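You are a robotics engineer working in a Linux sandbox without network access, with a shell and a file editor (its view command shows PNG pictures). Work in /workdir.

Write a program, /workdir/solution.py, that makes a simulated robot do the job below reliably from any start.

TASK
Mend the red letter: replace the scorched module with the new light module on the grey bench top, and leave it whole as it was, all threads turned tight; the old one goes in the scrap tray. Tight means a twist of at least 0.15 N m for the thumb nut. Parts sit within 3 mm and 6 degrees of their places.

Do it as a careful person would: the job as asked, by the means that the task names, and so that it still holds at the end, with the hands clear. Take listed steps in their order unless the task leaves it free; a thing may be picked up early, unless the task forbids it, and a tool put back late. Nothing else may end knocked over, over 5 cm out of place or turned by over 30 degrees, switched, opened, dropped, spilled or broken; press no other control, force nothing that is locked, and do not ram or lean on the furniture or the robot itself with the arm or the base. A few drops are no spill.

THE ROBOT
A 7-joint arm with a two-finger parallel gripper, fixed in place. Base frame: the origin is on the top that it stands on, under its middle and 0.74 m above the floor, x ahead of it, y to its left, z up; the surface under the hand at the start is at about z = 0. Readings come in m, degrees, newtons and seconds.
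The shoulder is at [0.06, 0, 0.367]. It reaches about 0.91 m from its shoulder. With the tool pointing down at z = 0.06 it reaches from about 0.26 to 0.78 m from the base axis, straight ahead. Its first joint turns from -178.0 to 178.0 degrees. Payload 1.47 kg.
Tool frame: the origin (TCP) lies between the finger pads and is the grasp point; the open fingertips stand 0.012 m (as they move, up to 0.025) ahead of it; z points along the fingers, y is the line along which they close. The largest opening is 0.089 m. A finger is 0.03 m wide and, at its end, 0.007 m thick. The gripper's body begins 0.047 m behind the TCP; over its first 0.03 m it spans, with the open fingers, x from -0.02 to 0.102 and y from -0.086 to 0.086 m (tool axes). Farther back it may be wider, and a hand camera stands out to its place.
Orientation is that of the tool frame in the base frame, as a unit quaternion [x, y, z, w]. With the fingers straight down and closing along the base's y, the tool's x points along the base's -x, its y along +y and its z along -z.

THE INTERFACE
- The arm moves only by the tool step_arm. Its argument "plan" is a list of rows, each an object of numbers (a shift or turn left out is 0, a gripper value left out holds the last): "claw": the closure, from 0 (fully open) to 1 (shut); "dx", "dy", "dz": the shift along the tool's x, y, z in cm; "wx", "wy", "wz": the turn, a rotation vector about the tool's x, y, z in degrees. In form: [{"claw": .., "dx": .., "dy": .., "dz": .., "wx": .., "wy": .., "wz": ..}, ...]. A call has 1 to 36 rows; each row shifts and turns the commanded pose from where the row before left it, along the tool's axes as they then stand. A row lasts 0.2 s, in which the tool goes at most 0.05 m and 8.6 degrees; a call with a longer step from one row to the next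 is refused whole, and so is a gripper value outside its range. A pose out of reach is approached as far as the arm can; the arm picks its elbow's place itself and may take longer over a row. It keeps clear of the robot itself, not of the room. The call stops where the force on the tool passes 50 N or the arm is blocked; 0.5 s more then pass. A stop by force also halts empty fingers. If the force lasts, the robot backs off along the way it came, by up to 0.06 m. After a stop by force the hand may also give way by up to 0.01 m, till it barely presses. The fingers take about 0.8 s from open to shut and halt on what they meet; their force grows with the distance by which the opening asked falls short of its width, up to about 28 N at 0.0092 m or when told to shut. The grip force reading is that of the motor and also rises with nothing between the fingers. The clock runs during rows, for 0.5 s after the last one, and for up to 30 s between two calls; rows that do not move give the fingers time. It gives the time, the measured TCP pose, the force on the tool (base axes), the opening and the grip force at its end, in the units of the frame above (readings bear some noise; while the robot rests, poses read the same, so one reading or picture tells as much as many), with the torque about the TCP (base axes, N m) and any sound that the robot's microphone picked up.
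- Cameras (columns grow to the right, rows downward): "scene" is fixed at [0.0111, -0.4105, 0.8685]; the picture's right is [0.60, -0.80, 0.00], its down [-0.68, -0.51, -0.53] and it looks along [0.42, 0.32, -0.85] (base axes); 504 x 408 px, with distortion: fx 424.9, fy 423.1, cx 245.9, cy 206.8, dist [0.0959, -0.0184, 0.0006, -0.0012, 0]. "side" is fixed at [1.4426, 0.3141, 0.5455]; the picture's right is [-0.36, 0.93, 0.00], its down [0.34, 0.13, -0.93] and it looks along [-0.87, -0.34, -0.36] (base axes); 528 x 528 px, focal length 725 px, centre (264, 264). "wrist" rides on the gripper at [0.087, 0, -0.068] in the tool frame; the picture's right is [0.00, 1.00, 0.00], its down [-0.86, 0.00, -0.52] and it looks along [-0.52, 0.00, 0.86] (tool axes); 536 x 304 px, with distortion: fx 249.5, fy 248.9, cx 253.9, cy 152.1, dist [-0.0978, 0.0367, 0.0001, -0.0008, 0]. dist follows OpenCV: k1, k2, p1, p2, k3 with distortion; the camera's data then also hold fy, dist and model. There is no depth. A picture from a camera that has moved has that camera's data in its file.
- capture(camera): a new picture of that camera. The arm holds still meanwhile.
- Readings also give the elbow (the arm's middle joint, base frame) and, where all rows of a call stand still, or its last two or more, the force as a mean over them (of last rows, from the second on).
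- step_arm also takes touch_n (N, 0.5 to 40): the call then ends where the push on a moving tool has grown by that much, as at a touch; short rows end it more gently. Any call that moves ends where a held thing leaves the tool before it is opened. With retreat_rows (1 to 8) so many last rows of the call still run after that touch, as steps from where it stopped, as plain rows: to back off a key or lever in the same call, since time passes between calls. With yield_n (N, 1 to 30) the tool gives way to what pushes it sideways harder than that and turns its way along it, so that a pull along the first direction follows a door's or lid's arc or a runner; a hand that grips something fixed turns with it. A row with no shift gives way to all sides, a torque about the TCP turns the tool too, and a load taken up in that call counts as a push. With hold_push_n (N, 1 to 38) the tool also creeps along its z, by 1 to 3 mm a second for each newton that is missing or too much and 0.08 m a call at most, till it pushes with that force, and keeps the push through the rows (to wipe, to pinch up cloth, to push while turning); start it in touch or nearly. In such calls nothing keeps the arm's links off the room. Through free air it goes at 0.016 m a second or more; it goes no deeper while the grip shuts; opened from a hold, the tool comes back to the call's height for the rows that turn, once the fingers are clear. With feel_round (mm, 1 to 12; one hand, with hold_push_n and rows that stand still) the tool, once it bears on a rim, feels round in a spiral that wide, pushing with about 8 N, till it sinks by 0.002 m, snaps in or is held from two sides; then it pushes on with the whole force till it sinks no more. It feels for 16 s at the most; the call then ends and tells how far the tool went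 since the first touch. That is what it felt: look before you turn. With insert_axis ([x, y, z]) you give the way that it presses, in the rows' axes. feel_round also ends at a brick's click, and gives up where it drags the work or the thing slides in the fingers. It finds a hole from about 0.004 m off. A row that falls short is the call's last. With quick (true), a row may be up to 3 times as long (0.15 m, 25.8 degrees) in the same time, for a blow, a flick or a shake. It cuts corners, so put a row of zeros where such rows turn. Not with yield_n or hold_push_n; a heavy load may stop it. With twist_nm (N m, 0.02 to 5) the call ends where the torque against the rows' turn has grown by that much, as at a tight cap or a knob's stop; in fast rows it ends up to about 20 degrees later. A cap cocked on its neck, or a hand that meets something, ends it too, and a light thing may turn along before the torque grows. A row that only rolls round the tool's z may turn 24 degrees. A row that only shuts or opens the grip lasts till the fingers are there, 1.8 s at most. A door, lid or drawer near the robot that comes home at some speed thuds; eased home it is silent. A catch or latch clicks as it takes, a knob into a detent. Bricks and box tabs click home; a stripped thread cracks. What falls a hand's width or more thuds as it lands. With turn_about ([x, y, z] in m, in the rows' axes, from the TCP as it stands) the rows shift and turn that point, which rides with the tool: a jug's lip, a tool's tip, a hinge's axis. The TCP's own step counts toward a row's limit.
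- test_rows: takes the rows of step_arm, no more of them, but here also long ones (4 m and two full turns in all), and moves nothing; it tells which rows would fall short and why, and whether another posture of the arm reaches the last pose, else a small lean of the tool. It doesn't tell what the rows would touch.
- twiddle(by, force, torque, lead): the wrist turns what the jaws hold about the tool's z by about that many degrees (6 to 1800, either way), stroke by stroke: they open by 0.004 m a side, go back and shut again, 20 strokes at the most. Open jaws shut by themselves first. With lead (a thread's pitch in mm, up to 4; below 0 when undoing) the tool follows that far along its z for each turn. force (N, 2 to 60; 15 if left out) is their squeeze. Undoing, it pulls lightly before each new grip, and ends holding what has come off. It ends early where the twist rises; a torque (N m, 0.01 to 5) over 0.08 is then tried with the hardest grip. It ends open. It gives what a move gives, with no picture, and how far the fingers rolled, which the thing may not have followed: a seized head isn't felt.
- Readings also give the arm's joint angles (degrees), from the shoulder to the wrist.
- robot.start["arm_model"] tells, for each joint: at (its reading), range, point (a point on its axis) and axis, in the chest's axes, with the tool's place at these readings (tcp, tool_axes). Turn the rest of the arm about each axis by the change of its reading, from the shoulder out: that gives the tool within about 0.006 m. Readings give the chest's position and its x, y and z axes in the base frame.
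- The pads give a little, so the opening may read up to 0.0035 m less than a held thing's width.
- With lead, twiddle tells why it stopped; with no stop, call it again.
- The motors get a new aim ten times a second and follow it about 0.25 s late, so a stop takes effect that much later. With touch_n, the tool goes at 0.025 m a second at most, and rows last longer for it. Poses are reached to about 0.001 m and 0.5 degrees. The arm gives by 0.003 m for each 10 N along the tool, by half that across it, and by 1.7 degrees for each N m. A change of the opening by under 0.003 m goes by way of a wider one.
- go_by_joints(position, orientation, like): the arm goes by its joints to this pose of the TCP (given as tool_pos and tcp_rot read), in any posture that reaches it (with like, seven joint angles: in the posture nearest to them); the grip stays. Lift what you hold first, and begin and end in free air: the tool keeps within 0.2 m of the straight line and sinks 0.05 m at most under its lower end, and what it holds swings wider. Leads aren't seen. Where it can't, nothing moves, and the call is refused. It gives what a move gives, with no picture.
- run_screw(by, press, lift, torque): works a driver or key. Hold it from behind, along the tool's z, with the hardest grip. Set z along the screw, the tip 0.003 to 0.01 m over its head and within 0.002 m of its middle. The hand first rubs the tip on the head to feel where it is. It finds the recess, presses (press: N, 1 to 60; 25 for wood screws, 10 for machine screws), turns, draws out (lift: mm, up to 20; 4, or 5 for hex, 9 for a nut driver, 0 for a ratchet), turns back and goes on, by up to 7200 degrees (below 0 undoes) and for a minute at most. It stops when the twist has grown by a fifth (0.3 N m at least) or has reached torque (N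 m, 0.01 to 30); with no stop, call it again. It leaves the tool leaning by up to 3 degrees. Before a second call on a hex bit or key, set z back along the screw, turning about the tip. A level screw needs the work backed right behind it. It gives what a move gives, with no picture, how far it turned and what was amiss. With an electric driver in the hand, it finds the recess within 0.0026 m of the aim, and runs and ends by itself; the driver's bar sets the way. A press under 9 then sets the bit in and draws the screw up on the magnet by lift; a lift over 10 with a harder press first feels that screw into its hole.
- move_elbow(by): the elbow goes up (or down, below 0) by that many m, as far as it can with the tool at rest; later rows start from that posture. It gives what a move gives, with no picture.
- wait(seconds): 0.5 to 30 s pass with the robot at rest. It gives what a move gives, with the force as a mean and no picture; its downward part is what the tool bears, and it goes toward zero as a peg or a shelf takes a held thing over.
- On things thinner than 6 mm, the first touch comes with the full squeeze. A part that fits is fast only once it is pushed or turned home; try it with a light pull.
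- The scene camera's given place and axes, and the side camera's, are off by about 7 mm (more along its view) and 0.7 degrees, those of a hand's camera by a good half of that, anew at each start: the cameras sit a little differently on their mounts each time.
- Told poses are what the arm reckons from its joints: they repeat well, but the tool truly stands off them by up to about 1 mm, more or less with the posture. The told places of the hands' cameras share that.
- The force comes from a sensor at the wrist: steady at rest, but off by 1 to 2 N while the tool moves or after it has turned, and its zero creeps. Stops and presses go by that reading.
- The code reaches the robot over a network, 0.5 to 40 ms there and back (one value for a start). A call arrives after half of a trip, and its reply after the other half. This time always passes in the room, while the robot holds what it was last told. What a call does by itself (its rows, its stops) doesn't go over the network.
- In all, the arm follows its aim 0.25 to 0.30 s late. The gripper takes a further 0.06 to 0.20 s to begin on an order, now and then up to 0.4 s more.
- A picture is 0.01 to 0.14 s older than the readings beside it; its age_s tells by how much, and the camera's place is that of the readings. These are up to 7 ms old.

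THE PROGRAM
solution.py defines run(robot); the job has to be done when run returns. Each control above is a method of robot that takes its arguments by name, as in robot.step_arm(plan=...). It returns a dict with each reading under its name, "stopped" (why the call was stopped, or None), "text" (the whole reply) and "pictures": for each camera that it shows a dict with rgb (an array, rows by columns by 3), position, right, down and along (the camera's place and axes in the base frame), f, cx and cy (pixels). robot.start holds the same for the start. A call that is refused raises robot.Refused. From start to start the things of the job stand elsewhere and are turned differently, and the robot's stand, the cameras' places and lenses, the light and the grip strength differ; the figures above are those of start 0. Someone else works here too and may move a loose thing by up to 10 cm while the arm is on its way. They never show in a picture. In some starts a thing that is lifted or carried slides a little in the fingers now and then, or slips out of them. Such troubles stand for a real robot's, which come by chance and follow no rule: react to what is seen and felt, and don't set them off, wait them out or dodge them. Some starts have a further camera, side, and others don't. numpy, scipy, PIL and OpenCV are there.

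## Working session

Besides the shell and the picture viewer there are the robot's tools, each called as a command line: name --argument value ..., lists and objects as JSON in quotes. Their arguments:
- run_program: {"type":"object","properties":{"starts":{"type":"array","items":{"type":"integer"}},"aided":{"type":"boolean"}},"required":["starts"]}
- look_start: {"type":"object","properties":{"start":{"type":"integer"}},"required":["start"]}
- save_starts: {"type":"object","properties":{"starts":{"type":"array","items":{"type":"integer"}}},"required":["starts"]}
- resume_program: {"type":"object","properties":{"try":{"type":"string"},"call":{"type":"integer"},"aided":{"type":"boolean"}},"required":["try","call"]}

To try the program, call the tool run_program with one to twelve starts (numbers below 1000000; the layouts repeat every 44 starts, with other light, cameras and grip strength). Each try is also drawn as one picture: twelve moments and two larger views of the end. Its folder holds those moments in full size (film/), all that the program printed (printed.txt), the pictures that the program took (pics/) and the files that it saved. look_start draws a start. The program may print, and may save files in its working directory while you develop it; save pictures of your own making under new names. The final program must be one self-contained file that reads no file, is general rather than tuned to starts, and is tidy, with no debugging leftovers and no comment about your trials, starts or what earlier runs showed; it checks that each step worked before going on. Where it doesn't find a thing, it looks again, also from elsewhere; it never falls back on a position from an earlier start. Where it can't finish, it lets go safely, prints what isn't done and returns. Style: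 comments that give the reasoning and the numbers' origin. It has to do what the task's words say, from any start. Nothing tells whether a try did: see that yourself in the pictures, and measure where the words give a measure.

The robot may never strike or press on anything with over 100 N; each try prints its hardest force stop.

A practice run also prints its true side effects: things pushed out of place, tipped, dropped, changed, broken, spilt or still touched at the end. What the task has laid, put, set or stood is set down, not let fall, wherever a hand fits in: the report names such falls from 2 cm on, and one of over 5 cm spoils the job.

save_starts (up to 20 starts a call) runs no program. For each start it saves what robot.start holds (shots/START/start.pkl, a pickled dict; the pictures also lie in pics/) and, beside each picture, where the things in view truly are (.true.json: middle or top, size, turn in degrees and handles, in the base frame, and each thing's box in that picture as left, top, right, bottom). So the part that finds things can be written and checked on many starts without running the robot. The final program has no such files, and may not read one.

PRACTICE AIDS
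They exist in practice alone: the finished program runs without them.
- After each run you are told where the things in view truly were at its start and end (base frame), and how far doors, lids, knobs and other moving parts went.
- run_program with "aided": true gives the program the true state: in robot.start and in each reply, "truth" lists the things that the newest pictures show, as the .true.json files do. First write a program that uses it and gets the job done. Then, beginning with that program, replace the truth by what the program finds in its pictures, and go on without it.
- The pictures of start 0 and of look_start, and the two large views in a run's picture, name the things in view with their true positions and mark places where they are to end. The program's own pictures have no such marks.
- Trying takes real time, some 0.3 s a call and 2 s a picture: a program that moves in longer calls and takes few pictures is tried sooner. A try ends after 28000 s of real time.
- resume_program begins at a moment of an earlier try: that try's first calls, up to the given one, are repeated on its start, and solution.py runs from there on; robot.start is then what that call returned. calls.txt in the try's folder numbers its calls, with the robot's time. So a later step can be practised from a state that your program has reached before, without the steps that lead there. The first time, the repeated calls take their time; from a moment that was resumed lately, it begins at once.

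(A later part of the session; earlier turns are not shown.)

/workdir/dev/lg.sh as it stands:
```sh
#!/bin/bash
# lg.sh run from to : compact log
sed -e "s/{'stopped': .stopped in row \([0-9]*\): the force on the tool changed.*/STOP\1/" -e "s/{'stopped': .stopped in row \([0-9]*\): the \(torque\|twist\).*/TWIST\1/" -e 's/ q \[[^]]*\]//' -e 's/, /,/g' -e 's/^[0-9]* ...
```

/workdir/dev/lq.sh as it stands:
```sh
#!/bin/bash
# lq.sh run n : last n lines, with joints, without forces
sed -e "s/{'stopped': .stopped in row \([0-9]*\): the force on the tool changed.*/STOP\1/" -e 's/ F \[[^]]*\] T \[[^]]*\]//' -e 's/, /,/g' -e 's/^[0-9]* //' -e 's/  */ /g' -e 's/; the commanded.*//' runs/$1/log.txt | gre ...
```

```bash
cd /workdir; for s in 72 91 105 113; do echo == $s; dev/lq.sh 019_start$s 200 | grep -A200 ">> put_back_nut" | tail -n 22 | cut -c1-150; done
```

```text
== 72
#481 step n=11 t901 (451.5 -116.0 67.2 y-75.9 t0.2) g22.4/28 q [-6,22,-9,141,11,17,52] 
>> bring letter(251.6 -115.9 -0.0 y179.0 t0.0)
#482 step n=4 t903 (451.6 -115.7 105.1 y-75.9 t0.3) g22.4/28 q [-4,15,-11,142,8,23,53] 
 plan_rows n36 cost 32.70 worst 31.50 opt 6 0.3s
 plan_joints cost 11.74 worst 7.45 opt 16 h 0.17 [ 47. 50. -100. 114. -130. -83. 53.] 1.1s
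#483 step n=7 t906 (451.0 -115.9 170.0 y-75.9 t0.3) g22.4/27 q [-3,4,-14,141,2,34,58] 
#484 go_b t908 (580.1 -231.9 219.9 y-35.1 t37.8) g22.4/28 q [14,20,-43,132,-42,-5,57] 
REFUSED go_by_joints it found no way there; nothing moved
 plan_joints cost 11.59 worst 7.45 opt 16 h 0.20 [ 41. 51. -98. 104. -130. -87. 56.] 1.0s
#485 step n=4 t910 (580.0 -232.0 220.0 y-35.1 t37.7) g22.4/28 q [14,20,-43,132,-42,-5,57] 
REFUSED go_by_joints it found no way there; nothing moved
 plan_joints cost 11.58 worst 7.45 opt 16 h 0.22 [ 37. 54. -90. 104. -125. -82. 56.] 1.1s
#486 step n=4 t913 (580.0 -232.0 220.0 y-35.1 t37.7) g22.4/28 q [14,20,-43,132,-42,-5,57] 
REFUSED go_by_joints it found no way there; nothing moved
 plan_joints cost 11.57 worst 7.45 opt 16 h 0.25 [ 32. 55. -89. 94. -125. -87. 60.] 1.1s
#487 step n=5 t915 (579.9 -232.2 244.8 y-35.1 t37.7) g22.4/28 q [12,15,-41,132,-42,0,54] 
REFUSED go_by_joints it found no way there; nothing moved
>> let_go
#488 step touch_n=3 n=36 t923 (580.9 -229.6 103.9 y-35.3 t37.8) g22.4/28 q [17,45,-45,130,-31,-24,60] 
#489 step touch_n=3 n=21 t928 (581.4 -228.7 29.4 y-35.3 t37.6) g22.4/28 q [16,61,-43,124,-25,-31,64] STOP21
#490 step n=1 t929 (581.3 -228.7 29.3 y-35.1 t37.7) g36.4/0 q [16,61,-43,124,-25,-31,64] 
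#491 step n=5 t930 (562.5 -213.3 60.8 y-35.3 t37.6) g36.4/0 q [21,54,-46,132,-25,-31,62] 
== 91
#336 step n=11 t635 (189.5 -288.4 77.2 y75.3 t0.0) g22.8/28 q [-75,10,7,160,-7,11,-136] 
>> bring letter(255.3 -261.5 -0.0 y-179.9 t0.0)
#337 step n=4 t636 (189.5 -288.4 104.9 y75.3 t0.0) g22.8/28 q [-76,3,10,160,-2,17,-140] 
 plan_rows n36 cost 3.83 worst 2.68 opt 3 0.3s
 plan_joints cost 1.83 worst 0.00 opt 15 h 0.17 [ 33. 46. -113. 146. -133. -64. -23.] 1.1s
#338 step n=10 t640 (189.0 -288.4 240.1 y75.5 t0.0) g22.8/28 q [-76,-24,10,155,5,48,-146] 
#339 go_b t642 (219.0 -390.6 180.3 y72.0 t20.9) g22.8/28 q [-42,-1,-28,152,-40,11,-105] 
REFUSED go_by_joints it found no way there; nothing moved
 plan_joints cost 1.67 worst 0.00 opt 15 h 0.20 [ 24. 43. -99. 145. -127. -58. -24.] 1.1s
#340 step n=4 t645 (220.1 -390.7 194.5 y72.0 t20.9) g22.8/28 q [-42,-4,-28,152,-38,14,-107] 
REFUSED go_by_joints it found no way there; nothing moved
 plan_joints cost 1.71 worst 0.00 opt 15 h 0.22 [ 21. 45. -98. 138. -129. -63. -21.] 1.2s
#341 step n=5 t647 (220.1 -390.8 220.3 y72.0 t20.9) g22.8/28 q [-41,-9,-28,151,-35,20,-110] 
REFUSED go_by_joints it found no way there; nothing moved
 plan_joints cost 1.72 worst 0.00 opt 15 h 0.25 [ 18. 45. -98. 131. -130. -67. -18.] 1.2s
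#342 step n=5 t650 (219.7 -389.8 245.3 y72.0 t20.9) g22.8/28 q [-40,-13,-27,150,-34,25,-112] 
REFUSED go_by_joints it found no way there; nothing moved
>> let_go
#343 step touch_n=3 n=36 t658 (219.7 -392.9 103.4 y72.0 t21.0) g22.8/28 q [-33,21,-40,148,-54,-7,-88] 
#344 step touch_n=3 n=21 t662 (220.3 -393.7 40.7 y72.0 t20.9) g22.8/28 q [-28,40,-44,145,-47,-22,-85] STOP18
#345 step n=1 t663 (220.3 -393.8 40.8 y72.0 t20.9) g37.2/0 q [-28,40,-44,145,-47,-22,-85] 
#346 step n=5 t665 (219.9 -379.5 77.6 y72.0 t20.9) g37.2/0 q [-25,29,-47,150,-50,-16,-86] 
== 105
#480 step n=10 t883 (142.2 -288.4 77.6 y45.4 t0.2) g22.1/28 q [-75,8,1,163,0,9,-119] 
>> bring letter(206.1 -264.3 -0.0 y-179.5 t0.0)
#481 step n=4 t884 (141.9 -288.2 105.3 y45.4 t0.2) g22.1/28 q [-75,0,1,164,0,16,-120] 
 plan_rows n36 cost 11.25 worst 5.43 opt 32 0.3s
 plan_joints cost 5.93 worst 0.09 opt 17 h 0.17 [ 21. 46. -113. 146. -133. -65. -94.] 1.1s
#482 step n=10 t888 (142.2 -288.6 239.7 y45.4 t0.2) g22.1/28 q [-76,-27,2,158,1,49,-121] 
#483 go_b t890 (157.6 -399.0 179.9 y72.8 t21.0) g22.4/28 q [-46,-3,-34,154,-44,11,-112] 
REFUSED go_by_joints it found no way there; nothing moved
 plan_joints cost 5.78 worst 0.09 opt 17 h 0.20 [ 12. 44. -99. 145. -127. -58. -96.] 1.2s
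#484 step n=4 t892 (156.8 -398.7 195.3 y72.7 t21.0) g22.1/28 q [-46,-6,-34,154,-42,14,-114] 
REFUSED go_by_joints it found no way there; nothing moved
 plan_joints cost 5.80 worst 0.09 opt 17 h 0.22 [ 10. 45. -98. 138. -128. -63. -92.] 1.3s
#485 step n=5 t895 (157.1 -398.1 219.4 y72.7 t21.0) g22.1/28 q [-45,-12,-33,154,-40,20,-116] 
REFUSED go_by_joints it found no way there; nothing moved
 plan_joints cost 5.82 worst 0.09 opt 17 h 0.25 [ 6. 46. -98. 130. -130. -68. -89.] 1.3s
#486 step n=5 t898 (157.6 -398.8 245.0 y72.6 t21.0) g22.1/28 q [-44,-17,-33,152,-38,26,-118] 
REFUSED go_by_joints it found no way there; nothing moved
>> let_go
#487 step touch_n=3 n=36 t906 (154.8 -397.5 102.1 y72.7 t21.0) g22.1/28 q [-36,22,-48,150,-58,-11,-92] 
#488 step touch_n=3 n=21 t910 (154.2 -397.1 39.1 y72.7 t21.0) g22.1/27 q [-34,42,-46,148,-45,-26,-95] STOP18
#489 step n=1 t911 (154.1 -397.0 39.0 y72.7 t20.9) g36.4/0 q [-34,42,-46,148,-45,-26,-95] 
#490 step n=5 t912 (155.7 -383.1 76.0 y72.7 t20.9) g36.4/0 q [-29,30,-51,153,-49,-20,-96] 
== 113
#393 step n=10 t737 (137.6 -286.8 77.1 y-74.9 t0.0) g22.8/28 q [-51,8,-19,163,17,9,-12] 
>> bring letter(202.4 -263.3 -0.0 y-179.8 t0.0)
#394 step n=4 t738 (137.1 -287.4 104.9 y-74.9 t0.1) g22.8/28 q [-47,0,-28,164,0,16,0] 
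 plan_rows n36 cost 6.70 worst 2.15 opt 26 0.3s
 plan_joints cost 6.40 worst 0.58 opt 29 h 0.17 [ 13. 42. -99. 152. -124. -53. -100.] 1.0s
#395 step n=8 t742 (153.6 -347.0 170.7 y-74.9 t0.0) g22.8/28 q [-47,-4,-28,151,-4,33,3] 
#396 go_b t744 (151.0 -409.3 140.7 y-3.1 t22.1) g22.8/28 q [-27,11,-52,151,-44,4,-31] 
REFUSED go_by_joints it found no way there; nothing moved
 plan_joints cost 6.34 worst 0.58 opt 29 h 0.20 [ 12. 44. -99. 145. -126. -58. -96.] 1.0s
#397 step n=6 t746 (150.3 -409.1 195.6 y-3.2 t22.1) g22.8/28 q [-24,-6,-53,150,-50,21,-31] 
REFUSED go_by_joints it found no way there; nothing moved
 plan_joints cost 6.34 worst 0.58 opt 29 h 0.22 [ 9. 45. -99. 138. -128. -63. -93.] 1.0s
#398 step n=5 t749 (151.0 -409.7 219.8 y-3.2 t22.1) g22.8/28 q [-25,-12,-52,149,-50,28,-32] 
REFUSED go_by_joints it found no way there; nothing moved
 plan_joints cost 6.35 worst 0.58 opt 29 h 0.25 [ 6. 46. -98. 131. -130. -68. -90.] 1.1s
#399 step n=5 t752 (150.6 -409.1 245.1 y-3.2 t22.1) g22.8/28 q [-25,-17,-49,148,-50,34,-34] 
#400 go_b t753 (205.5 -466.9 234.3 y43.1 t36.4) g22.8/28 q [-23,3,-57,142,-79,1,-50] 
REFUSED go_by_joints it found no way there; nothing moved
>> let_go
#401 step touch_n=3 n=36 t759 (204.7 -468.3 134.7 y43.3 t36.1) g22.8/28 q [-64,20,-12,128,-142,5,18] STOP27
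#402 step n=1 t760 (204.5 -467.3 134.8 y43.3 t36.1) g36.8/0 q [-64,20,-12,129,-142,5,18] 
#403 step n=5 t762 (202.3 -444.1 167.2 y43.3 t36.1) g36.8/0 q [-56,12,-20,135,-133,3,8] 
```

```bash
cd /workdir && grep -n "50 N\|passed" runs/019_start15/log.txt | cut -c1-260; dev/lg.sh 019_start124 55 200 | grep "blobs\|fallen\|left the\|>> find\|unscrew" | head
```

```text
511:708 #241 step n=1 t460 (409.9 138.5 40.0 y57.6 t3.4) F [-0.38, -0.34, 10.58] T [0.01, 0.06, -0.02] g14.8/3 q [-5, 27, 20, 143, -52, 15, 6] {'stopped': 'stopped in row 1: the force on the tool passed its limit at 50 N (the readings are from after the
512:710 #242 step n=1 t461 (410.3 138.1 39.2 y57.6 t3.7) F [-0.05, -0.14, 0.7] T [0.01, 0.0, -0.01] g57.6/0 q [-4, 27, 19, 143, -53, 15, 7] {'stops so far': '1, the hardest at 50 N'}
513:711 #243 step n=3 t462 (406.6 139.9 73.9 y58.0 t4.3) F [-0.35, -0.18, 0.34] T [0.01, 0.01, -0.01] g57.6/0 q [-10, 20, 26, 147, -44, 18, 0] {'stops so far': '1, the hardest at 50 N'}
518:712 #244 step n=4 t463 (404.6 141.4 105.3 y58.0 t4.4) F [-0.21, 0.09, 0.12] T [-0.02, -0.02, 0.0] g57.6/0 q [-16, 13, 35, 149, -32, 21, -9] {'stops so far': '1, the hardest at 50 N'}
520:716 #245 step n=17 t468 (358.0 142.4 300.0 y160.4 t0.4) F [2.96, -0.14, 3.09] T [-0.01, 0.46, -0.03] g57.6/0 q [-2, -28, 25, 146, 13, 61, -146] {'stops so far': '1, the hardest at 50 N'}
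523:719 #247 step n=15 t471 (357.7 141.9 300.4 y70.5 t0.1) F [0.06, -0.04, 0.16] T [0.04, 0.03, -0.03] g57.6/0 q [-21, -35, 42, 145, 25, 65, -66] {'stops so far': '1, the hardest at 50 N'}
527:723 #249 step n=4 t473 (357.6 141.9 300.3 y70.5 t0.1) F [0.2, -0.15, 0.12] T [0.04, 0.05, -0.03] g57.6/0 q [-21, -35, 42, 145, 25, 65, -66] {'stops so far': '1, the hardest at 50 N'}
528:727 #250 go_b  t476 (357.3 141.9 299.8 y-19.5 t0.1) F [-0.4, 0.1, -0.6] T [0.01, -0.06, 0.01] g57.6/0 q [24, -26, 1, 146, 1, 60, 44] {'stops so far': '1, the hardest at 50 N'}
529:728 #251 step n=5 t478 (357.3 141.7 299.9 y-19.5 t0.1) F [-0.22, -0.01, -0.61] T [0.01, -0.03, 0.0] g57.6/0 q [24, -26, 1, 146, 1, 60, 44] {'stops so far': '1, the hardest at 50 N'}
532:732 #253 step n=15 t481 (357.6 142.1 300.2 y-109.5 t0.4) F [1.38, -0.06, 1.25] T [0.03, 0.2, -0.01] g57.6/0 q [7, -27, 17, 146, 9, 60, 127] {'stops so far': '1, the hardest at 50 N'}
575:741 #255 step n=26 t490 (391.8 148.3 72.0 y57.3 t4.1) F [0.25, 0.13, -0.43] T [-0.01, -0.01, 0.0] g57.6/0 q [20, 16, 2, 151, -21, 12, -14] {'stops so far': '1, the hardest at 50 N'}
576:742 #256 step n=3 t491 (391.9 149.4 67.6 y57.3 t3.8) F [0.17, -0.02, -0.32] T [-0.02, 0.01, -0.02] g57.6/0 q [23, 17, 0, 151, -19, 11, -16] {'stops so far': '1, the hardest at 50 N'}
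577:743 #257 step touch_n=4 n=9 t494 (394.1 147.7 32.6 y57.3 t3.8) F [0.2, -0.1, 0.2] T [0.01, 0.02, 0.0] g57.6/0 q [26, 25, -4, 149, -21, 4, -14] {'stops so far': '1, the hardest at 50 N'}
578:746 #258 step n=1 t495 (394.2 147.4 32.8 y57.3 t4.1) F [-0.05, 0.01, 0.29] T [0.02, -0.01, -0.01] g44.0/28 q [26, 25, -4, 148, -21, 5, -14] {'stops so far': '1, the hardest at 50 N'}
579:748 #259 step n=10 t498 (392.4 149.9 73.1 y57.3 t4.1) F [-0.24, -0.16, -0.56] T [0.0, -0.03, 0.01] g44.0/28 q [23, 16, 0, 151, -18, 12, -16] {'stops so far': '1, the hardest at 50 N'}
582:749 #260 step n=6 t500 (389.1 152.2 134.6 y57.3 t3.7) F [-0.09, -0.13, -0.16] T [0.0, -0.01, -0.01] g44.0/27 q [20, 3, 6, 152, -9, 24, -24] {'stops so far': '1, the hardest at 50 N'}
584:753 #261 step n=15 t503 (494.5 77.1 112.3 y134.7 t0.5) F [2.23, -0.12, 1.87] T [0.01, 0.32, -0.01] g44.0/28 q [1, 18, 9, 135, -6, 26, -120] {'stops so far': '1, the hardest at 50 N'}
589:755 #263 step n=3 t504 (494.1 78.1 112.3 y134.7 t0.1) F [2.15, 0.01, 1.93] T [0.01, 0.31, -0.01] g44.0/28 q [1, 18, 9, 135, -6, 27, -120] {'stops so far': '1, the hardest at 50 N'}
590:757 #264 step touch_n=4 n=7 t506 (494.0 77.7 84.7 y135.2 t0.6) F [-0.3, 0.1, -0.3] T [-0.03, -0.05, 0.0] g44.0/28 q [1, 23, 8, 135, -7, 22, -120] {'stops so far': '1, the hardest at 50 N'}
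591:758 #265 step n=3 t508 (493.9 77.2 86.2 y134.7 t0.1) F [-0.26, 0.01, -0.47] T [-0.01, -0.04, -0.01] g44.0/28 q [1, 22, 8, 135, -8, 23, -119] {'stops so far': '1, the hardest at 50 N'}
594:763 #267 step n=1 t513 (494.3 77.1 47.9 y134.7 t0.2) F [0.06, -0.08, -0.09] T [0.02, 0.0, 0.0] g58.0/0 q [2, 29, 6, 133, -10, 18, -118] {'stops so far': '1, the hardest at 50 N'}
595:764 #268 step n=5 t515 (493.5 77.3 88.1 y134.7 t0.2) F [-0.17, -0.01, -0.19] T [0.0, 0.02, 0.0] g58.0/0 q [1, 22, 9, 135, -8, 23, -119] {'stops so far': '1, the hardest at 50 N'}
601:765 #270 step n=3 t516 (493.9 77.1 105.1 y134.7 t0.2) F [-0.16, 0.05, 0.2] T [0.01, -0.01, 0.0] g58.0/0 q [0, 20, 10, 135, -7, 26, -120] {'stops so far': '1, the hardest at 50 N'}
603:767 #271 step n=6 t518 (476.8 27.4 169.6 y134.7 t0.2) F [-0.37, -0.02, 0.17] T [0.0, 0.01, 0.01] g58.0/0 q [-7, 6, 10, 139, -2, 35, -130] {'stops so far': '1, the hardest at 50 N'}
615:769 #273 step n=1 t520 (476.9 27.4 169.5 y134.7 t0.2) F [0.05, 0.1, -0.04] T [0.0, -0.01, 0.02] g70.0/0 q [-7, 6, 10, 139, -2, 35, -130] {'stops so far': '1, the hardest at 50 N'}
617:771 #274 step n=12 t522 (346.2 299.3 72.7 y165.1 t0.2) F [1.39, 0.07, 0.99] T [0.02, 0.17, 0.0] g70.0/0 q [23, 23, 20, 139, -23, 20, -102] {'stops so far': '1, the hardest at 50 N'}
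620:773 #276 step n=3 t524 (346.6 300.6 69.7 y165.1 t0.2) F [1.21, -0.09, 1.17] T [0.02, 0.17, 0.01] g70.0/0 q [23, 24, 20, 139, -24, 20, -101] {'stops so far': '1, the hardest at 50 N'}
621:774 #277 step touch_n=4 n=10 t526 (347.3 300.9 33.2 y165.1 t0.2) F [-0.2, 0.0, -0.1] T [0.01, -0.03, -0.01] g70.0/0 q [28, 31, 14, 137, -29, 15, -98] {'stops so far': '1, the hardest at 50 N'}
622:777 #278 step n=1 t528 (347.3 301.0 33.4 y164.9 t0.0) F [-0.07, 0.1, 0.67] T [-0.05, 0.02, 0.01] g55.9/28 q [28, 31, 14, 137, -28, 15, -97] {'stops so far': '1, the hardest at 50 N'}
625:781 #280 step n=10 t530 (347.4 301.4 73.2 y164.9 t0.1) F [-0.06, -0.24, -1.67] T [0.09, 0.03, 0.0] g55.9/27 q [24, 23, 19, 139, -22, 20, -103] {'stops so far': '1, the hardest at 50 N'}
628:782 #281 step n=6 t532 (346.6 301.1 135.2 y164.9 t0.1) F [-0.19, 0.17, -1.42] T [0.01, -0.01, -0.01] g55.9/28 q [18, 12, 27, 140, -11, 29, -110] {'stops so far': '1, the hardest at 50 N'}
630:785 #282 step n=10 t535 (494.8 77.0 122.7 y134.6 t0.3) F [-0.97, 0.08, -2.93] T [0.04, -0.2, -0.01] g55.9/27 q [-2, 17, 12, 135, -7, 28, -120] {'stops so far': '1, the hardest at 50 N'}
635:787 #284 step n=3 t536 (495.1 77.3 122.6 y134.6 t0.3) F [-1.12, -0.01, -2.71] T [0.03, -0.17, 0.0] g55.9/28 q [-2, 17, 11, 135, -7, 29, -119] {'stops so far': '1, the hardest at 50 N'}
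636:791 #285 step touch_n=4 n=16 t540 (494.8 76.5 60.3 y134.6 t0.3) F [-0.1, -0.2, -1.3] T [0.05, -0.05, 0.01] g55.9/28 q [0, 27, 9, 133, -12, 20, -116] {'stops so far': '1, the hardest at 50 N'}
637:792 #286 step n=3 t541 (494.8 77.2 59.9 y134.6 t0.3) F [-0.13, -0.11, -1.4] T [0.03, -0.06, 0.01] g55.9/27 q [0, 27, 9, 133, -12, 20, -116] {'stops so far': '1, the hardest at 50 N'}
640:796 #288 step n=1 t545 (495.6 77.2 43.6 y134.5 t0.3) F [0.18, 0.05, -0.05] T [-0.02, 0.03, -0.02] g70.4/0 q [1, 30, 8, 132, -13, 18, -115] {'stops so far': '1, the hardest at 50 N'}
641:797 #289 step n=5 t546 (494.6 77.6 83.7 y134.5 t0.3) F [0.17, -0.02, 0.0] T [0.01, 0.03, -0.01] g70.4/0 q [-2, 23, 10, 134, -11, 23, -117] {'stops so far': '1, the hardest at 50 N'}
647:799 #291 step n=4 t548 (495.1 77.2 104.4 y134.5 t0.3) F [0.16, -0.04, 0.07] T [0.0, 0.05, -0.01] g70.4/0 q [-2, 20, 12, 134, -9, 26, -118] {'stops so far': '1, the hardest at 50 N'}
649:800 #292 step n=6 t550 (477.3 27.4 169.7 y134.5 t0.1) F [0.21, -0.17, 0.22] T [0.01, 0.04, -0.01] g70.4/0 q [-9, 6, 13, 139, -2, 35, -129] {'stops so far': '1, the hardest at 50 N'}
659:802 #294 step n=1 t551 (476.2 27.7 169.7 y134.5 t0.1) F [0.24, -0.18, -0.11] T [0.02, 0.04, -0.01] g37.2/0 q [-9, 6, 13, 139, -2, 35, -129] {'stops so far': '1, the hardest at 50 N'}
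661:804 #295 step n=7 t554 (502.5 -32.8 78.2 y134.6 t0.2) F [0.21, -0.07, -0.24] T [0.03, 0.04, -0.01] g37.2/0 q [-13, 24, 8, 134, -8, 23, -133] {'stops so far': '1, the hardest at 50 N'}
664:806 #297 step n=3 t555 (502.6 -32.7 73.0 y134.6 t0.2) F [0.16, -0.06, -0.2] T [0.01, 0.0, -0.01] g37.2/0 q [-13, 25, 8, 134, -8, 22, -133] {'stops so far': '1, the hardest at 50 N'}
665:807 #298 step n=3 t556 (501.3 -33.7 72.9 y134.8 t0.3) F [0.24, -0.05, 0.02] T [-0.02, 0.01, 0.01] g37.2/0 q [-13, 25, 8, 134, -8, 21, -133] {'stops so far': '1, the hardest at 50 N'}
666:807 #299 step n=3 t557 (502.6 -32.8 72.9 y134.8 t0.3) F [0.25, -0.02, -0.01] T [0.02, 0.02, 0.01] g37.2/0 q [-13, 25, 8, 134, -8, 21, -133] {'stops so far': '1, the hardest at 50 N'}
667:808 #300 step n=3 t558 (502.2 -32.9 72.7 y134.8 t0.3) F [0.4, 0.11, 0.07] T [-0.02, 0.06, 0.0] g37.2/0 q [-12, 25, 7, 134, -9, 22, -132] {'stops so far': '1, the hardest at 50 N'}
668:810 #301 step touch_n=4 n=9 t561 (501.8 -32.8 37.5 y134.8 t0.3) F [-0.1, -0.2, 0.0] T [0.02, -0.02, -0.01] g37.2/0 q [-11, 31, 6, 132, -11, 17, -131] {'stops so far': '1, the hardest at 50 N'}
669:811 #302 step n=1 t562 (501.7 -32.7 37.4 y134.8 t0.3) F [-0.2, -0.15, 0.06] T [0.03, -0.01, -0.01] g22.8/28 q [-11, 31, 6, 132, -11, 17, -131] {'stops so far': '1, the hardest at 50 N'}
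672:815 #304 step n=11 t564 (502.0 -33.2 77.0 y134.8 t0.3) F [-0.23, -0.14, -0.53] T [0.03, -0.03, 0.0] g22.8/28 q [-13, 24, 8, 134, -9, 22, -132] {'stops so far': '1, the hardest at 50 N'}
674:816 #305 step n=4 t566 (501.9 -32.8 104.9 y134.8 t0.3) F [-0.15, -0.06, -0.32] T [-0.01, -0.01, 0.0] g22.8/28 q [-14, 20, 10, 134, -8, 26, -133] {'stops so far': '1, the hardest at 50 N'}
676:818 #306 step n=5 t568 (567.5 2.6 108.6 y134.8 t0.3) F [0.15, -0.01, -0.54] T [0.02, -0.06, -0.01] g22.8/28 q [-8, 28, 8, 120, -8, 33, -129] {'stops so far': '1, the hardest at 50 N'}
681:820 #308 step n=3 t569 (568.3 2.5 108.3 y134.8 t0.3) F [-0.2, -0.18, -0.47] T [0.01, -0.02, 0.0] g22.8/28 q [-8, 28, 8, 120, -8, 33, -129] {'stops so far': '1, the hardest at 50 N'}
682:821 #309 step touch_n=4 n=5 t570 (568.8 3.5 89.8 y134.4 t0.3) F [0.0, 0.0, -0.6] T [0.01, 0.0, 0.0] g22.8/28 q [-7, 31, 8, 119, -8, 30, -128] {'stops so far': '1, the hardest at 50 N'}
683:823 #310 step n=3 t572 (568.8 3.5 89.3 y134.8 t0.3) F [0.02, 0.02, -0.32] T [0.0, 0.01, 0.0] g22.8/28 q [-8, 31, 8, 119, -8, 30, -128] {'stops so far': '1, the hardest at 50 N'}
684:824 #311 step n=3 t573 (567.6 2.8 89.2 y134.8 t0.3) F [0.14, -0.14, -0.45] T [0.01, 0.03, 0.0] g22.8/28 q [-8, 30, 8, 120, -8, 30, -128] {'stops so far': '1, the hardest at 50 N'}
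685:825 #312 step n=3 t574 (568.7 2.6 89.2 y134.8 t0.3) F [0.06, 0.04, -0.44] T [0.01, 0.0, -0.01] g22.8/28 q [-8, 31, 8, 119, -8, 30, -128] {'stops so far': '1, the hardest at 50 N'}
688:836 #314 step twist_nm=0.1 n=5 t578 (568.3 2.8 83.4 y45.0 t0.3) F [-4.9, 0.3, -4.4] T [0.01, -0.32, 0.01] g22.8/28 q [9, 32, -9, 119, 9, 30, -51] {'stops so far': '1, the hardest at 50 N'}
689:839 #315 step n=6 t581 (569.1 2.7 84.2 y135.0 t0.2) F [0.1, 0.7, 0.1] T [0.0, 0.0, 0.04] g22.8/28 q [-9, 32, 9, 119, -9, 30, -128] {'stops so far': '1, the hardest at 50 N'}
690:845 #316 step twist_nm=0.1 n=9 t583 (568.1 2.3 83.5 y-45.4 t0.1) F [-2.7, 0.9, -2.5] T [0.17, -0.4, -0.01] g22.8/28 q [27, 35, -26, 118, 28, 33, 26] {'stops so far': '1, the hardest at 50 N'}
691:848 #317 step n=10 t587 (568.0 2.6 82.7 y134.5 t0.0) F [-0.7, -0.6, -0.1] T [-0.02, 0.04, 0.01] g22.8/28 q [-8, 32, 8, 119, -8, 30, -128] {'stops so far': '1, the hardest at 50 N'}
692:855 #318 step twist_nm=0.1 n=9 t589 (568.3 2.4 82.4 y-45.3 t0.0) F [-0.7, -0.8, -2.3] T [0.04, -0.4, 0.03] g22.8/28 q [27, 35, -27, 118, 28, 33, 26] {'stops so far': '1, the hardest at 50 N'}
693:858 #319 step n=10 t593 (568.4 2.5 82.7 y134.8 t0.2) F [-0.1, -0.7, 0.6] T [0.01, 0.01, 0.03] g22.8/28 q [-7, 32, 8, 119, -8, 30, -128] {'stops so far': '1, the hardest at 50 N'}
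694:865 #320 step twist_nm=0.1 n=9 t595 (568.1 3.2 82.1 y-45.5 t0.3) F [-5.2, 0.7, -1.8] T [0.02, -0.35, 0.02] g22.8/28 q [28, 35, -27, 118, 29, 34, 26] {'stops so far': '1, the hardest at 50 N'}
695:869 #321 step n=10 t599 (568.6 2.6 82.1 y134.8 t0.2) F [0.1, -0.2, 0.2] T [0.02, -0.02, 0.02] g22.8/28 q [-9, 32, 9, 119, -10, 30, -128] {'stops so far': '1, the hardest at 50 N'}
696:877 #322 step twist_nm=0.1 n=9 t601 (568.2 2.7 81.7 y-45.3 t0.3) F [-2.1, 0.0, -2.7] T [-0.02, -0.32, 0.04] g22.8/28 q [28, 36, -27, 118, 30, 33, 25] {'stops so far': '1, the hardest at 50 N'}
697:881 #323 step n=10 t605 (568.1 2.9 81.6 y134.6 t0.3) F [-0.2, 0.1, -0.4] T [-0.03, 0.05, 0.02] g22.8/28 q [-8, 32, 8, 119, -10, 30, -127] {'stops so far': '1, the hardest at 50 N'}
698:889 #324 step twist_nm=0.1 n=9 t607 (569.0 2.3 81.3 y-45.3 t0.1) F [-2.4, -0.5, -2.3] T [0.1, -0.39, 0.02] g22.8/27 q [28, 36, -28, 118, 30, 33, 25] {'stops so far': '1, the hardest at 50 N'}
699:892 #325 step n=10 t611 (568.6 2.7 81.2 y134.8 t0.1) F [0.3, -1.1, -0.1] T [0.01, 0.0, 0.02] g22.8/28 q [-8, 32, 8, 119, -9, 30, -128] {'stops so far': '1, the hardest at 50 N'}
700:898 #326 step twist_nm=0.1 n=9 t613 (568.5 2.6 80.4 y-45.4 t0.2) F [-2.5, 0.3, -1.9] T [0.02, -0.36, 0.01] g22.8/28 q [28, 36, -28, 118, 30, 33, 25] {'stops so far': '1, the hardest at 50 N'}
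701:902 #327 step n=10 t617 (568.2 2.7 80.4 y135.0 t0.2) F [0.1, 0.7, 0.3] T [-0.01, 0.0, 0.03] g22.8/28 q [-8, 32, 8, 119, -10, 29, -128] {'stops so far': '1, the hardest at 50 N'}
702:908 #328 step twist_nm=0.1 n=9 t619 (568.5 2.3 79.9 y-45.6 t0.0) F [-2.8, 0.3, -2.4] T [0.15, -0.45, -0.02] g22.8/28 q [29, 36, -28, 118, 30, 33, 25] {'stops so far': '1, the hardest at 50 N'}
703:913 #329 step n=10 t623 (568.2 2.9 80.3 y134.7 t0.0) F [-0.5, 0.0, 0.6] T [-0.01, -0.01, 0.02] g22.8/28 q [-8, 32, 8, 119, -9, 29, -128] {'stops so far': '1, the hardest at 50 N'}
704:920 #330 step twist_nm=0.1 n=9 t625 (568.4 2.3 79.9 y-45.3 t0.1) F [-1.8, -0.1, -2.4] T [-0.02, -0.36, -0.01] g22.8/28 q [28, 36, -28, 118, 30, 33, 25] {'stops so far': '1, the hardest at 50 N'}
705:923 #331 step n=10 t628 (568.2 2.9 79.5 y134.6 t0.3) F [-0.3, -0.4, -0.2] T [-0.01, 0.01, 0.03] g22.8/29 q [-9, 32, 9, 119, -9, 29, -128] {'stops so far': '1, the hardest at 50 N'}
706:930 #332 step twist_nm=0.1 n=9 t631 (568.2 2.8 79.0 y-45.2 t0.3) F [-2.9, 0.2, -1.9] T [0.04, -0.37, -0.02] g22.4/28 q [28, 36, -27, 118, 30, 33, 24] {'stops so far': '1, the hardest at 50 N'}
707:933 #333 step n=10 t634 (568.4 2.6 79.1 y134.6 t0.3) F [-0.2, -1.2, -0.2] T [0.0, -0.02, 0.01] g22.4/28 q [-8, 32, 8, 119, -9, 29, -128] {'stops so far': '1, the hardest at 50 N'}
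708:942 #334 step twist_nm=0.1 n=9 t638 (568.2 3.3 78.6 y-45.4 t0.0) F [-2.4, 0.3, -2.4] T [-0.01, -0.39, -0.01] g22.4/28 q [29, 36, -28, 118, 30, 33, 25] {'stops so far': '1, the hardest at 50 N'}
709:945 #335 step n=10 t641 (568.5 2.9 78.9 y134.8 t0.3) F [-0.8, -0.5, 0.9] T [0.0, 0.04, -0.02] g22.4/28 q [-9, 32, 9, 119, -10, 30, -128] {'stops so far': '1, the hardest at 50 N'}
710:961 #336 step twist_nm=0.1 n=19 t646 (568.2 3.2 78.5 y-45.4 t0.1) F [-2.3, 0.4, -2.0] T [-0.06, -0.34, 0.03] g22.4/28 q [28, 36, -27, 118, 30, 33, 25] {'stops so far': '1, the hardest at 50 N'}
711:965 #337 step n=10 t650 (568.9 2.2 77.9 y135.0 t0.3) F [0.3, -2.2, 0.2] T [0.03, -0.06, -0.01] g22.4/28 q [-8, 32, 8, 119, -8, 29, -129] {'stops so far': '1, the hardest at 50 N'}
713:980 #339 step n=7 t656 (567.8 3.7 77.5 y135.1 t0.2) F [0.7, 0.6, 0.2] T [0.0, -0.03, 0.03] g22.8/28 q [-8, 32, 8, 119, -8, 29, -129] {'stops so far': '1, the hardest at 50 N'}
717:991 #341 step n=1 t662 (567.9 3.3 77.4 y110.4 t0.2) F [-0.96, 0.12, -0.82] T [0.01, -0.13, 0.01] g36.4/0 q [-3, 32, 3, 120, -4, 28, -108] {'stops so far': '1, the hardest at 50 N'}
718:992 #342 step n=5 t664 (567.8 3.6 117.8 y110.4 t0.2) F [-1.04, 0.07, -0.76] T [0.01, -0.13, 0.01] g36.4/0 q [-4, 26, 4, 120, -3, 34, -108] {'stops so far': '1, the hardest at 50 N'}
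725:993 #344 step n=6 t666 (476.9 27.4 169.7 y110.4 t0.2) F [-1.28, -0.06, -0.38] T [0.04, -0.12, 0.01] g36.4/0 q [-3, 6, 6, 139, -1, 35, -106] {'stops so far': '1, the hardest at 50 N'}
736:996 #346 step n=7 t668 (449.8 -36.7 78.1 y104.7 t0.1) F [-0.63, -0.05, -0.94] T [0.0, -0.14, 0.02] g36.4/0 q [-8, 18, 2, 145, -2, 17, -109] {'stops so far': '1, the hardest at 50 N'}
739:997 #348 step n=3 t669 (448.8 -37.5 73.3 y104.7 t0.1) F [-0.77, 0.02, -1.01] T [0.0, -0.11, 0.02] g36.4/0 q [-8, 19, 2, 145, -2, 16, -109] {'stops so far': '1, the hardest at 50 N'}
740:999 #349 step touch_n=4 n=9 t671 (449.8 -37.4 37.9 y104.7 t0.1) F [-0.3, -0.3, 0.1] T [0.03, -0.03, -0.01] g36.4/0 q [-7, 26, 1, 143, -3, 11, -108] {'stops so far': '1, the hardest at 50 N'}
741:1000 #350 step n=1 t672 (449.8 -37.4 37.8 y104.7 t0.1) F [-0.21, -0.23, 0.18] T [0.01, -0.02, -0.01] g22.8/28 q [-7, 26, 1, 143, -3, 11, -108] {'stops so far': '1, the hardest at 50 N'}
744:1003 #352 step n=10 t675 (449.8 -36.8 77.7 y104.7 t0.1) F [-0.04, -0.06, -0.44] T [0.03, 0.0, 0.0] g22.8/28 q [-8, 18, 2, 145, -2, 17, -108] {'stops so far': '1, the hardest at 50 N'}
746:1004 #353 step n=4 t676 (449.6 -36.5 105.0 y104.7 t0.1) F [-0.37, 0.08, -0.36] T [0.0, -0.01, -0.01] g22.8/28 q [-9, 13, 3, 145, -2, 22, -109] {'stops so far': '1, the hardest at 50 N'}
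748:1006 #354 step n=6 t678 (386.8 40.5 108.5 y104.6 t0.0) F [-0.37, 0.2, -0.22] T [-0.01, -0.03, -0.01] g22.8/28 q [-1, 4, 8, 158, -2, 18, -96] {'stops so far': '1, the hardest at 50 N'}
753:1008 #356 step n=3 t680 (386.8 40.4 108.5 y104.6 t0.2) F [-0.14, -0.04, -0.42] T [0.0, -0.02, -0.01] g22.8/28 q [-1, 4, 8, 158, -2, 18, -96] {'stops so far': '1, the hardest at 50 N'}
754:1009 #357 step touch_n=4 n=5 t681 (387.7 41.8 90.1 y104.6 t0.2) F [0.2, 0.0, -0.4] T [0.0, 0.03, 0.0] g22.8/28 q [-1, 8, 7, 157, -4, 14, -94] {'stops so far': '1, the hardest at 50 N'}
755:1010 #358 step n=3 t682 (387.2 40.6 90.0 y104.6 t0.6) F [-0.02, 0.0, -0.52] T [-0.02, 0.01, 0.02] g22.8/28 q [-2, 8, 8, 157, -2, 15, -96] {'stops so far': '1, the hardest at 50 N'}
758:1017 #360 step twist_nm=0.1 n=5 t686 (386.9 40.9 83.8 y14.7 t0.4) F [-2.7, -0.1, -5.2] T [0.03, -0.27, 0.02] g22.8/28 q [15, 10, -7, 157, 7, 13, -13] {'stops so far': '1, the hardest at 50 N'}
759:1021 #361 step n=6 t689 (386.8 40.6 85.1 y104.5 t0.5) F [-0.3, 0.1, 1.4] T [0.03, -0.02, 0.01] g22.8/28 q [-3, 10, 9, 157, -5, 14, -94] {'stops so far': '1, the hardest at 50 N'}
760:1026 #362 step twist_nm=0.1 n=9 t692 (386.8 40.5 84.4 y-75.5 t0.6) F [-0.5, 0.1, -0.5] T [0.0, -0.06, 0.02] g22.8/28 q [30, 10, -20, 157, 17, 14, 69] {'stops so far': '1, the hardest at 50 N'}
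761:1029 #363 step n=10 t695 (386.6 41.0 83.9 y105.0 t0.6) F [0.4, 0.2, 0.3] T [0.01, 0.01, 0.03] g22.8/28 q [-2, 10, 8, 157, -4, 13, -96] {'stops so far': '1, the hardest at 50 N'}
762:1035 #364 step twist_nm=0.1 n=9 t698 (386.5 40.3 83.2 y-75.5 t0.4) F [-1.6, -2.2, 0.6] T [-0.08, -0.15, -0.01] g22.8/28 q [32, 11, -21, 157, 18, 14, 69] {'stops so far': '1, the hardest at 50 N'}
763:1038 #365 step n=10 t702 (386.7 40.5 83.4 y104.5 t0.5) F [-0.8, 0.2, 0.2] T [-0.06, -0.02, 0.01] g22.8/28 q [-2, 10, 8, 157, -4, 14, -95] {'stops so far': '1, the hardest at 50 N'}
764:1043 #366 step twist_nm=0.1 n=9 t704 (386.6 41.2 83.1 y-75.4 t0.4) F [-1.6, 0.2, -1.0] T [0.15, -0.17, -0.02] g22.8/28 q [33, 11, -22, 157, 18, 14, 69] {'stops so far': '1, the hardest at 50 N'}
765:1046 #367 step n=10 t708 (386.3 41.2 83.0 y104.8 t0.4) F [-0.3, -0.2, -0.1] T [0.01, -0.01, 0.03] g22.8/28 q [-1, 10, 7, 157, -4, 13, -95] {'stops so far': '1, the hardest at 50 N'}
766:1051 #368 step twist_nm=0.1 n=9 t710 (386.9 40.6 82.4 y-75.5 t0.5) F [-1.2, -1.0, -0.6] T [0.01, -0.26, 0.01] g22.8/28 q [33, 11, -22, 157, 20, 14, 68] {'stops so far': '1, the hardest at 50 N'}
767:1054 #369 step n=10 t713 (387.0 40.4 82.7 y105.0 t0.3) F [-0.2, -0.1, 0.3] T [0.03, -0.02, 0.01] g22.8/28 q [-5, 10, 10, 157, -7, 13, -93] {'stops so far': '1, the hardest at 50 N'}
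768:1060 #370 step twist_nm=0.1 n=9 t716 (386.2 41.3 82.3 y-75.6 t0.5) F [-3.3, 1.4, -0.5] T [0.02, -0.12, 0.03] g22.8/28 q [34, 11, -22, 157, 21, 14, 67] {'stops so far': '1, the hardest at 50 N'}
769:1063 #371 step n=10 t720 (386.6 41.1 81.9 y105.0 t0.6) F [-0.2, 0.5, 0.0] T [-0.01, 0.04, 0.02] g22.8/27 q [-5, 10, 10, 157, -6, 13, -94] {'stops so far': '1, the hardest at 50 N'}
770:1069 #372 step twist_nm=0.1 n=9 t722 (387.2 40.7 81.3 y-75.2 t0.5) F [-1.2, -0.2, -0.9] T [0.04, -0.1, 0.0] g22.8/28 q [34, 12, -22, 156, 21, 14, 67] {'stops so far': '1, the hardest at 50 N'}
771:1072 #373 step n=10 t726 (386.9 41.6 80.7 y105.0 t0.5) F [-0.3, 1.5, 0.0] T [0.03, -0.03, 0.04] g22.8/28 q [-4, 11, 10, 157, -7, 13, -93] {'stops so far': '1, the hardest at 50 N'}
772:1080 #374 step twist_nm=0.1 n=9 t729 (386.9 40.8 80.4 y-75.0 t0.7) F [-0.3, -0.6, -1.1] T [0.03, -0.24, -0.03] g22.8/28 q [35, 12, -23, 156, 22, 14, 65] {'stops so far': '1, the hardest at 50 N'}
773:1084 #375 step n=10 t733 (386.6 40.9 82.3 y104.7 t0.3) F [-1.5, -0.4, 0.8] T [-0.01, 0.03, -0.01] g22.8/28 q [-3, 10, 8, 157, -5, 13, -94] {'stops so far': '1, the hardest at 50 N'}
774:1094 #376 step twist_nm=0.1 n=9 t737 (386.8 40.6 81.6 y-75.4 t0.5) F [-2.6, -0.4, 2.2] T [0.08, -0.19, -0.03] g22.8/28 q [36, 12, -24, 156, 22, 14, 66] {'stops so far': '1, the hardest at 50 N'}
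775:1098 #377 step n=10 t740 (386.8 41.0 80.8 y104.8 t0.5) F [0.1, 0.1, 0.5] T [-0.01, 0.06, 0.02] g22.8/28 q [-4, 11, 9, 157, -6, 13, -93] {'stops so far': '1, the hardest at 50 N'}
776:1104 #378 step twist_nm=0.1 n=9 t742 (386.9 40.6 80.3 y-75.7 t0.3) F [-1.2, -2.8, -0.9] T [0.09, -0.27, -0.02] g22.8/28 q [36, 12, -24, 156, 22, 14, 66] {'stops so far': '1, the hardest at 50 N'}
777:1108 #379 step n=10 t746 (387.0 40.6 80.0 y104.8 t0.5) F [-1.1, -0.4, 0.3] T [0.02, -0.01, -0.01] g22.8/28 q [-4, 11, 10, 157, -6, 12, -94] {'stops so far': '1, the hardest at 50 N'}
778:1115 #380 step twist_nm=0.1 n=9 t748 (386.6 41.3 79.6 y-75.3 t0.6) F [-0.1, 0.1, -0.5] T [0.06, -0.24, -0.01] g22.8/28 q [36, 12, -24, 156, 24, 14, 64] {'stops so far': '1, the hardest at 50 N'}
779:1118 #381 step n=10 t752 (386.7 40.8 79.7 y104.5 t0.3) F [0.3, 0.2, 0.3] T [-0.01, 0.01, 0.03] g22.8/28 q [-4, 11, 9, 157, -6, 13, -93] {'stops so far': '1, the hardest at 50 N'}
780:1129 #382 step twist_nm=0.1 n=19 t756 (386.5 41.3 79.2 y-75.6 t0.4) F [-1.4, 1.0, 0.5] T [0.0, -0.14, -0.01] g22.8/28 q [37, 12, -25, 156, 24, 14, 65] {'stops so far': '1, the hardest at 50 N'}
781:1132 #383 step n=10 t760 (386.4 41.1 79.1 y104.7 t0.5) F [-1.6, 1.1, 1.5] T [-0.01, 0.01, 0.03] g22.8/28 q [-3, 11, 9, 157, -6, 12, -93] {'stops so far': '1, the hardest at 50 N'}
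783:1143 #385 step n=7 t766 (386.8 40.2 78.6 y105.0 t0.5) F [-0.9, -1.5, 0.0] T [-0.04, 0.01, 0.03] g22.8/28 q [-6, 11, 11, 157, -8, 12, -93] {'stops so far': '1, the hardest at 50 N'}
787:1153 #387 step n=1 t771 (386.4 40.6 78.5 y72.6 t0.6) F [-1.04, -0.03, -0.94] T [0.01, -0.14, 0.0] g36.4/0 q [0, 11, 6, 157, -2, 12, -64] {'stops so far': '1, the hardest at 50 N'}
788:1154 #388 step n=5 t773 (386.4 40.5 118.4 y72.6 t0.6) F [-1.05, -0.15, -0.83] T [0.01, -0.15, 0.0] g36.7/0 q [-1, 2, 8, 158, 1, 21, -67] {'stops so far': '1, the hardest at 50 N'}
795:1156 #390 step n=6 t775 (478.1 27.4 169.6 y72.8 t0.2) F [-0.83, -0.15, -0.79] T [0.02, -0.15, 0.01] g36.7/0 q [-2, 6, 6, 139, -1, 35, -68] {'stops so far': '1, the hardest at 50 N'}
```

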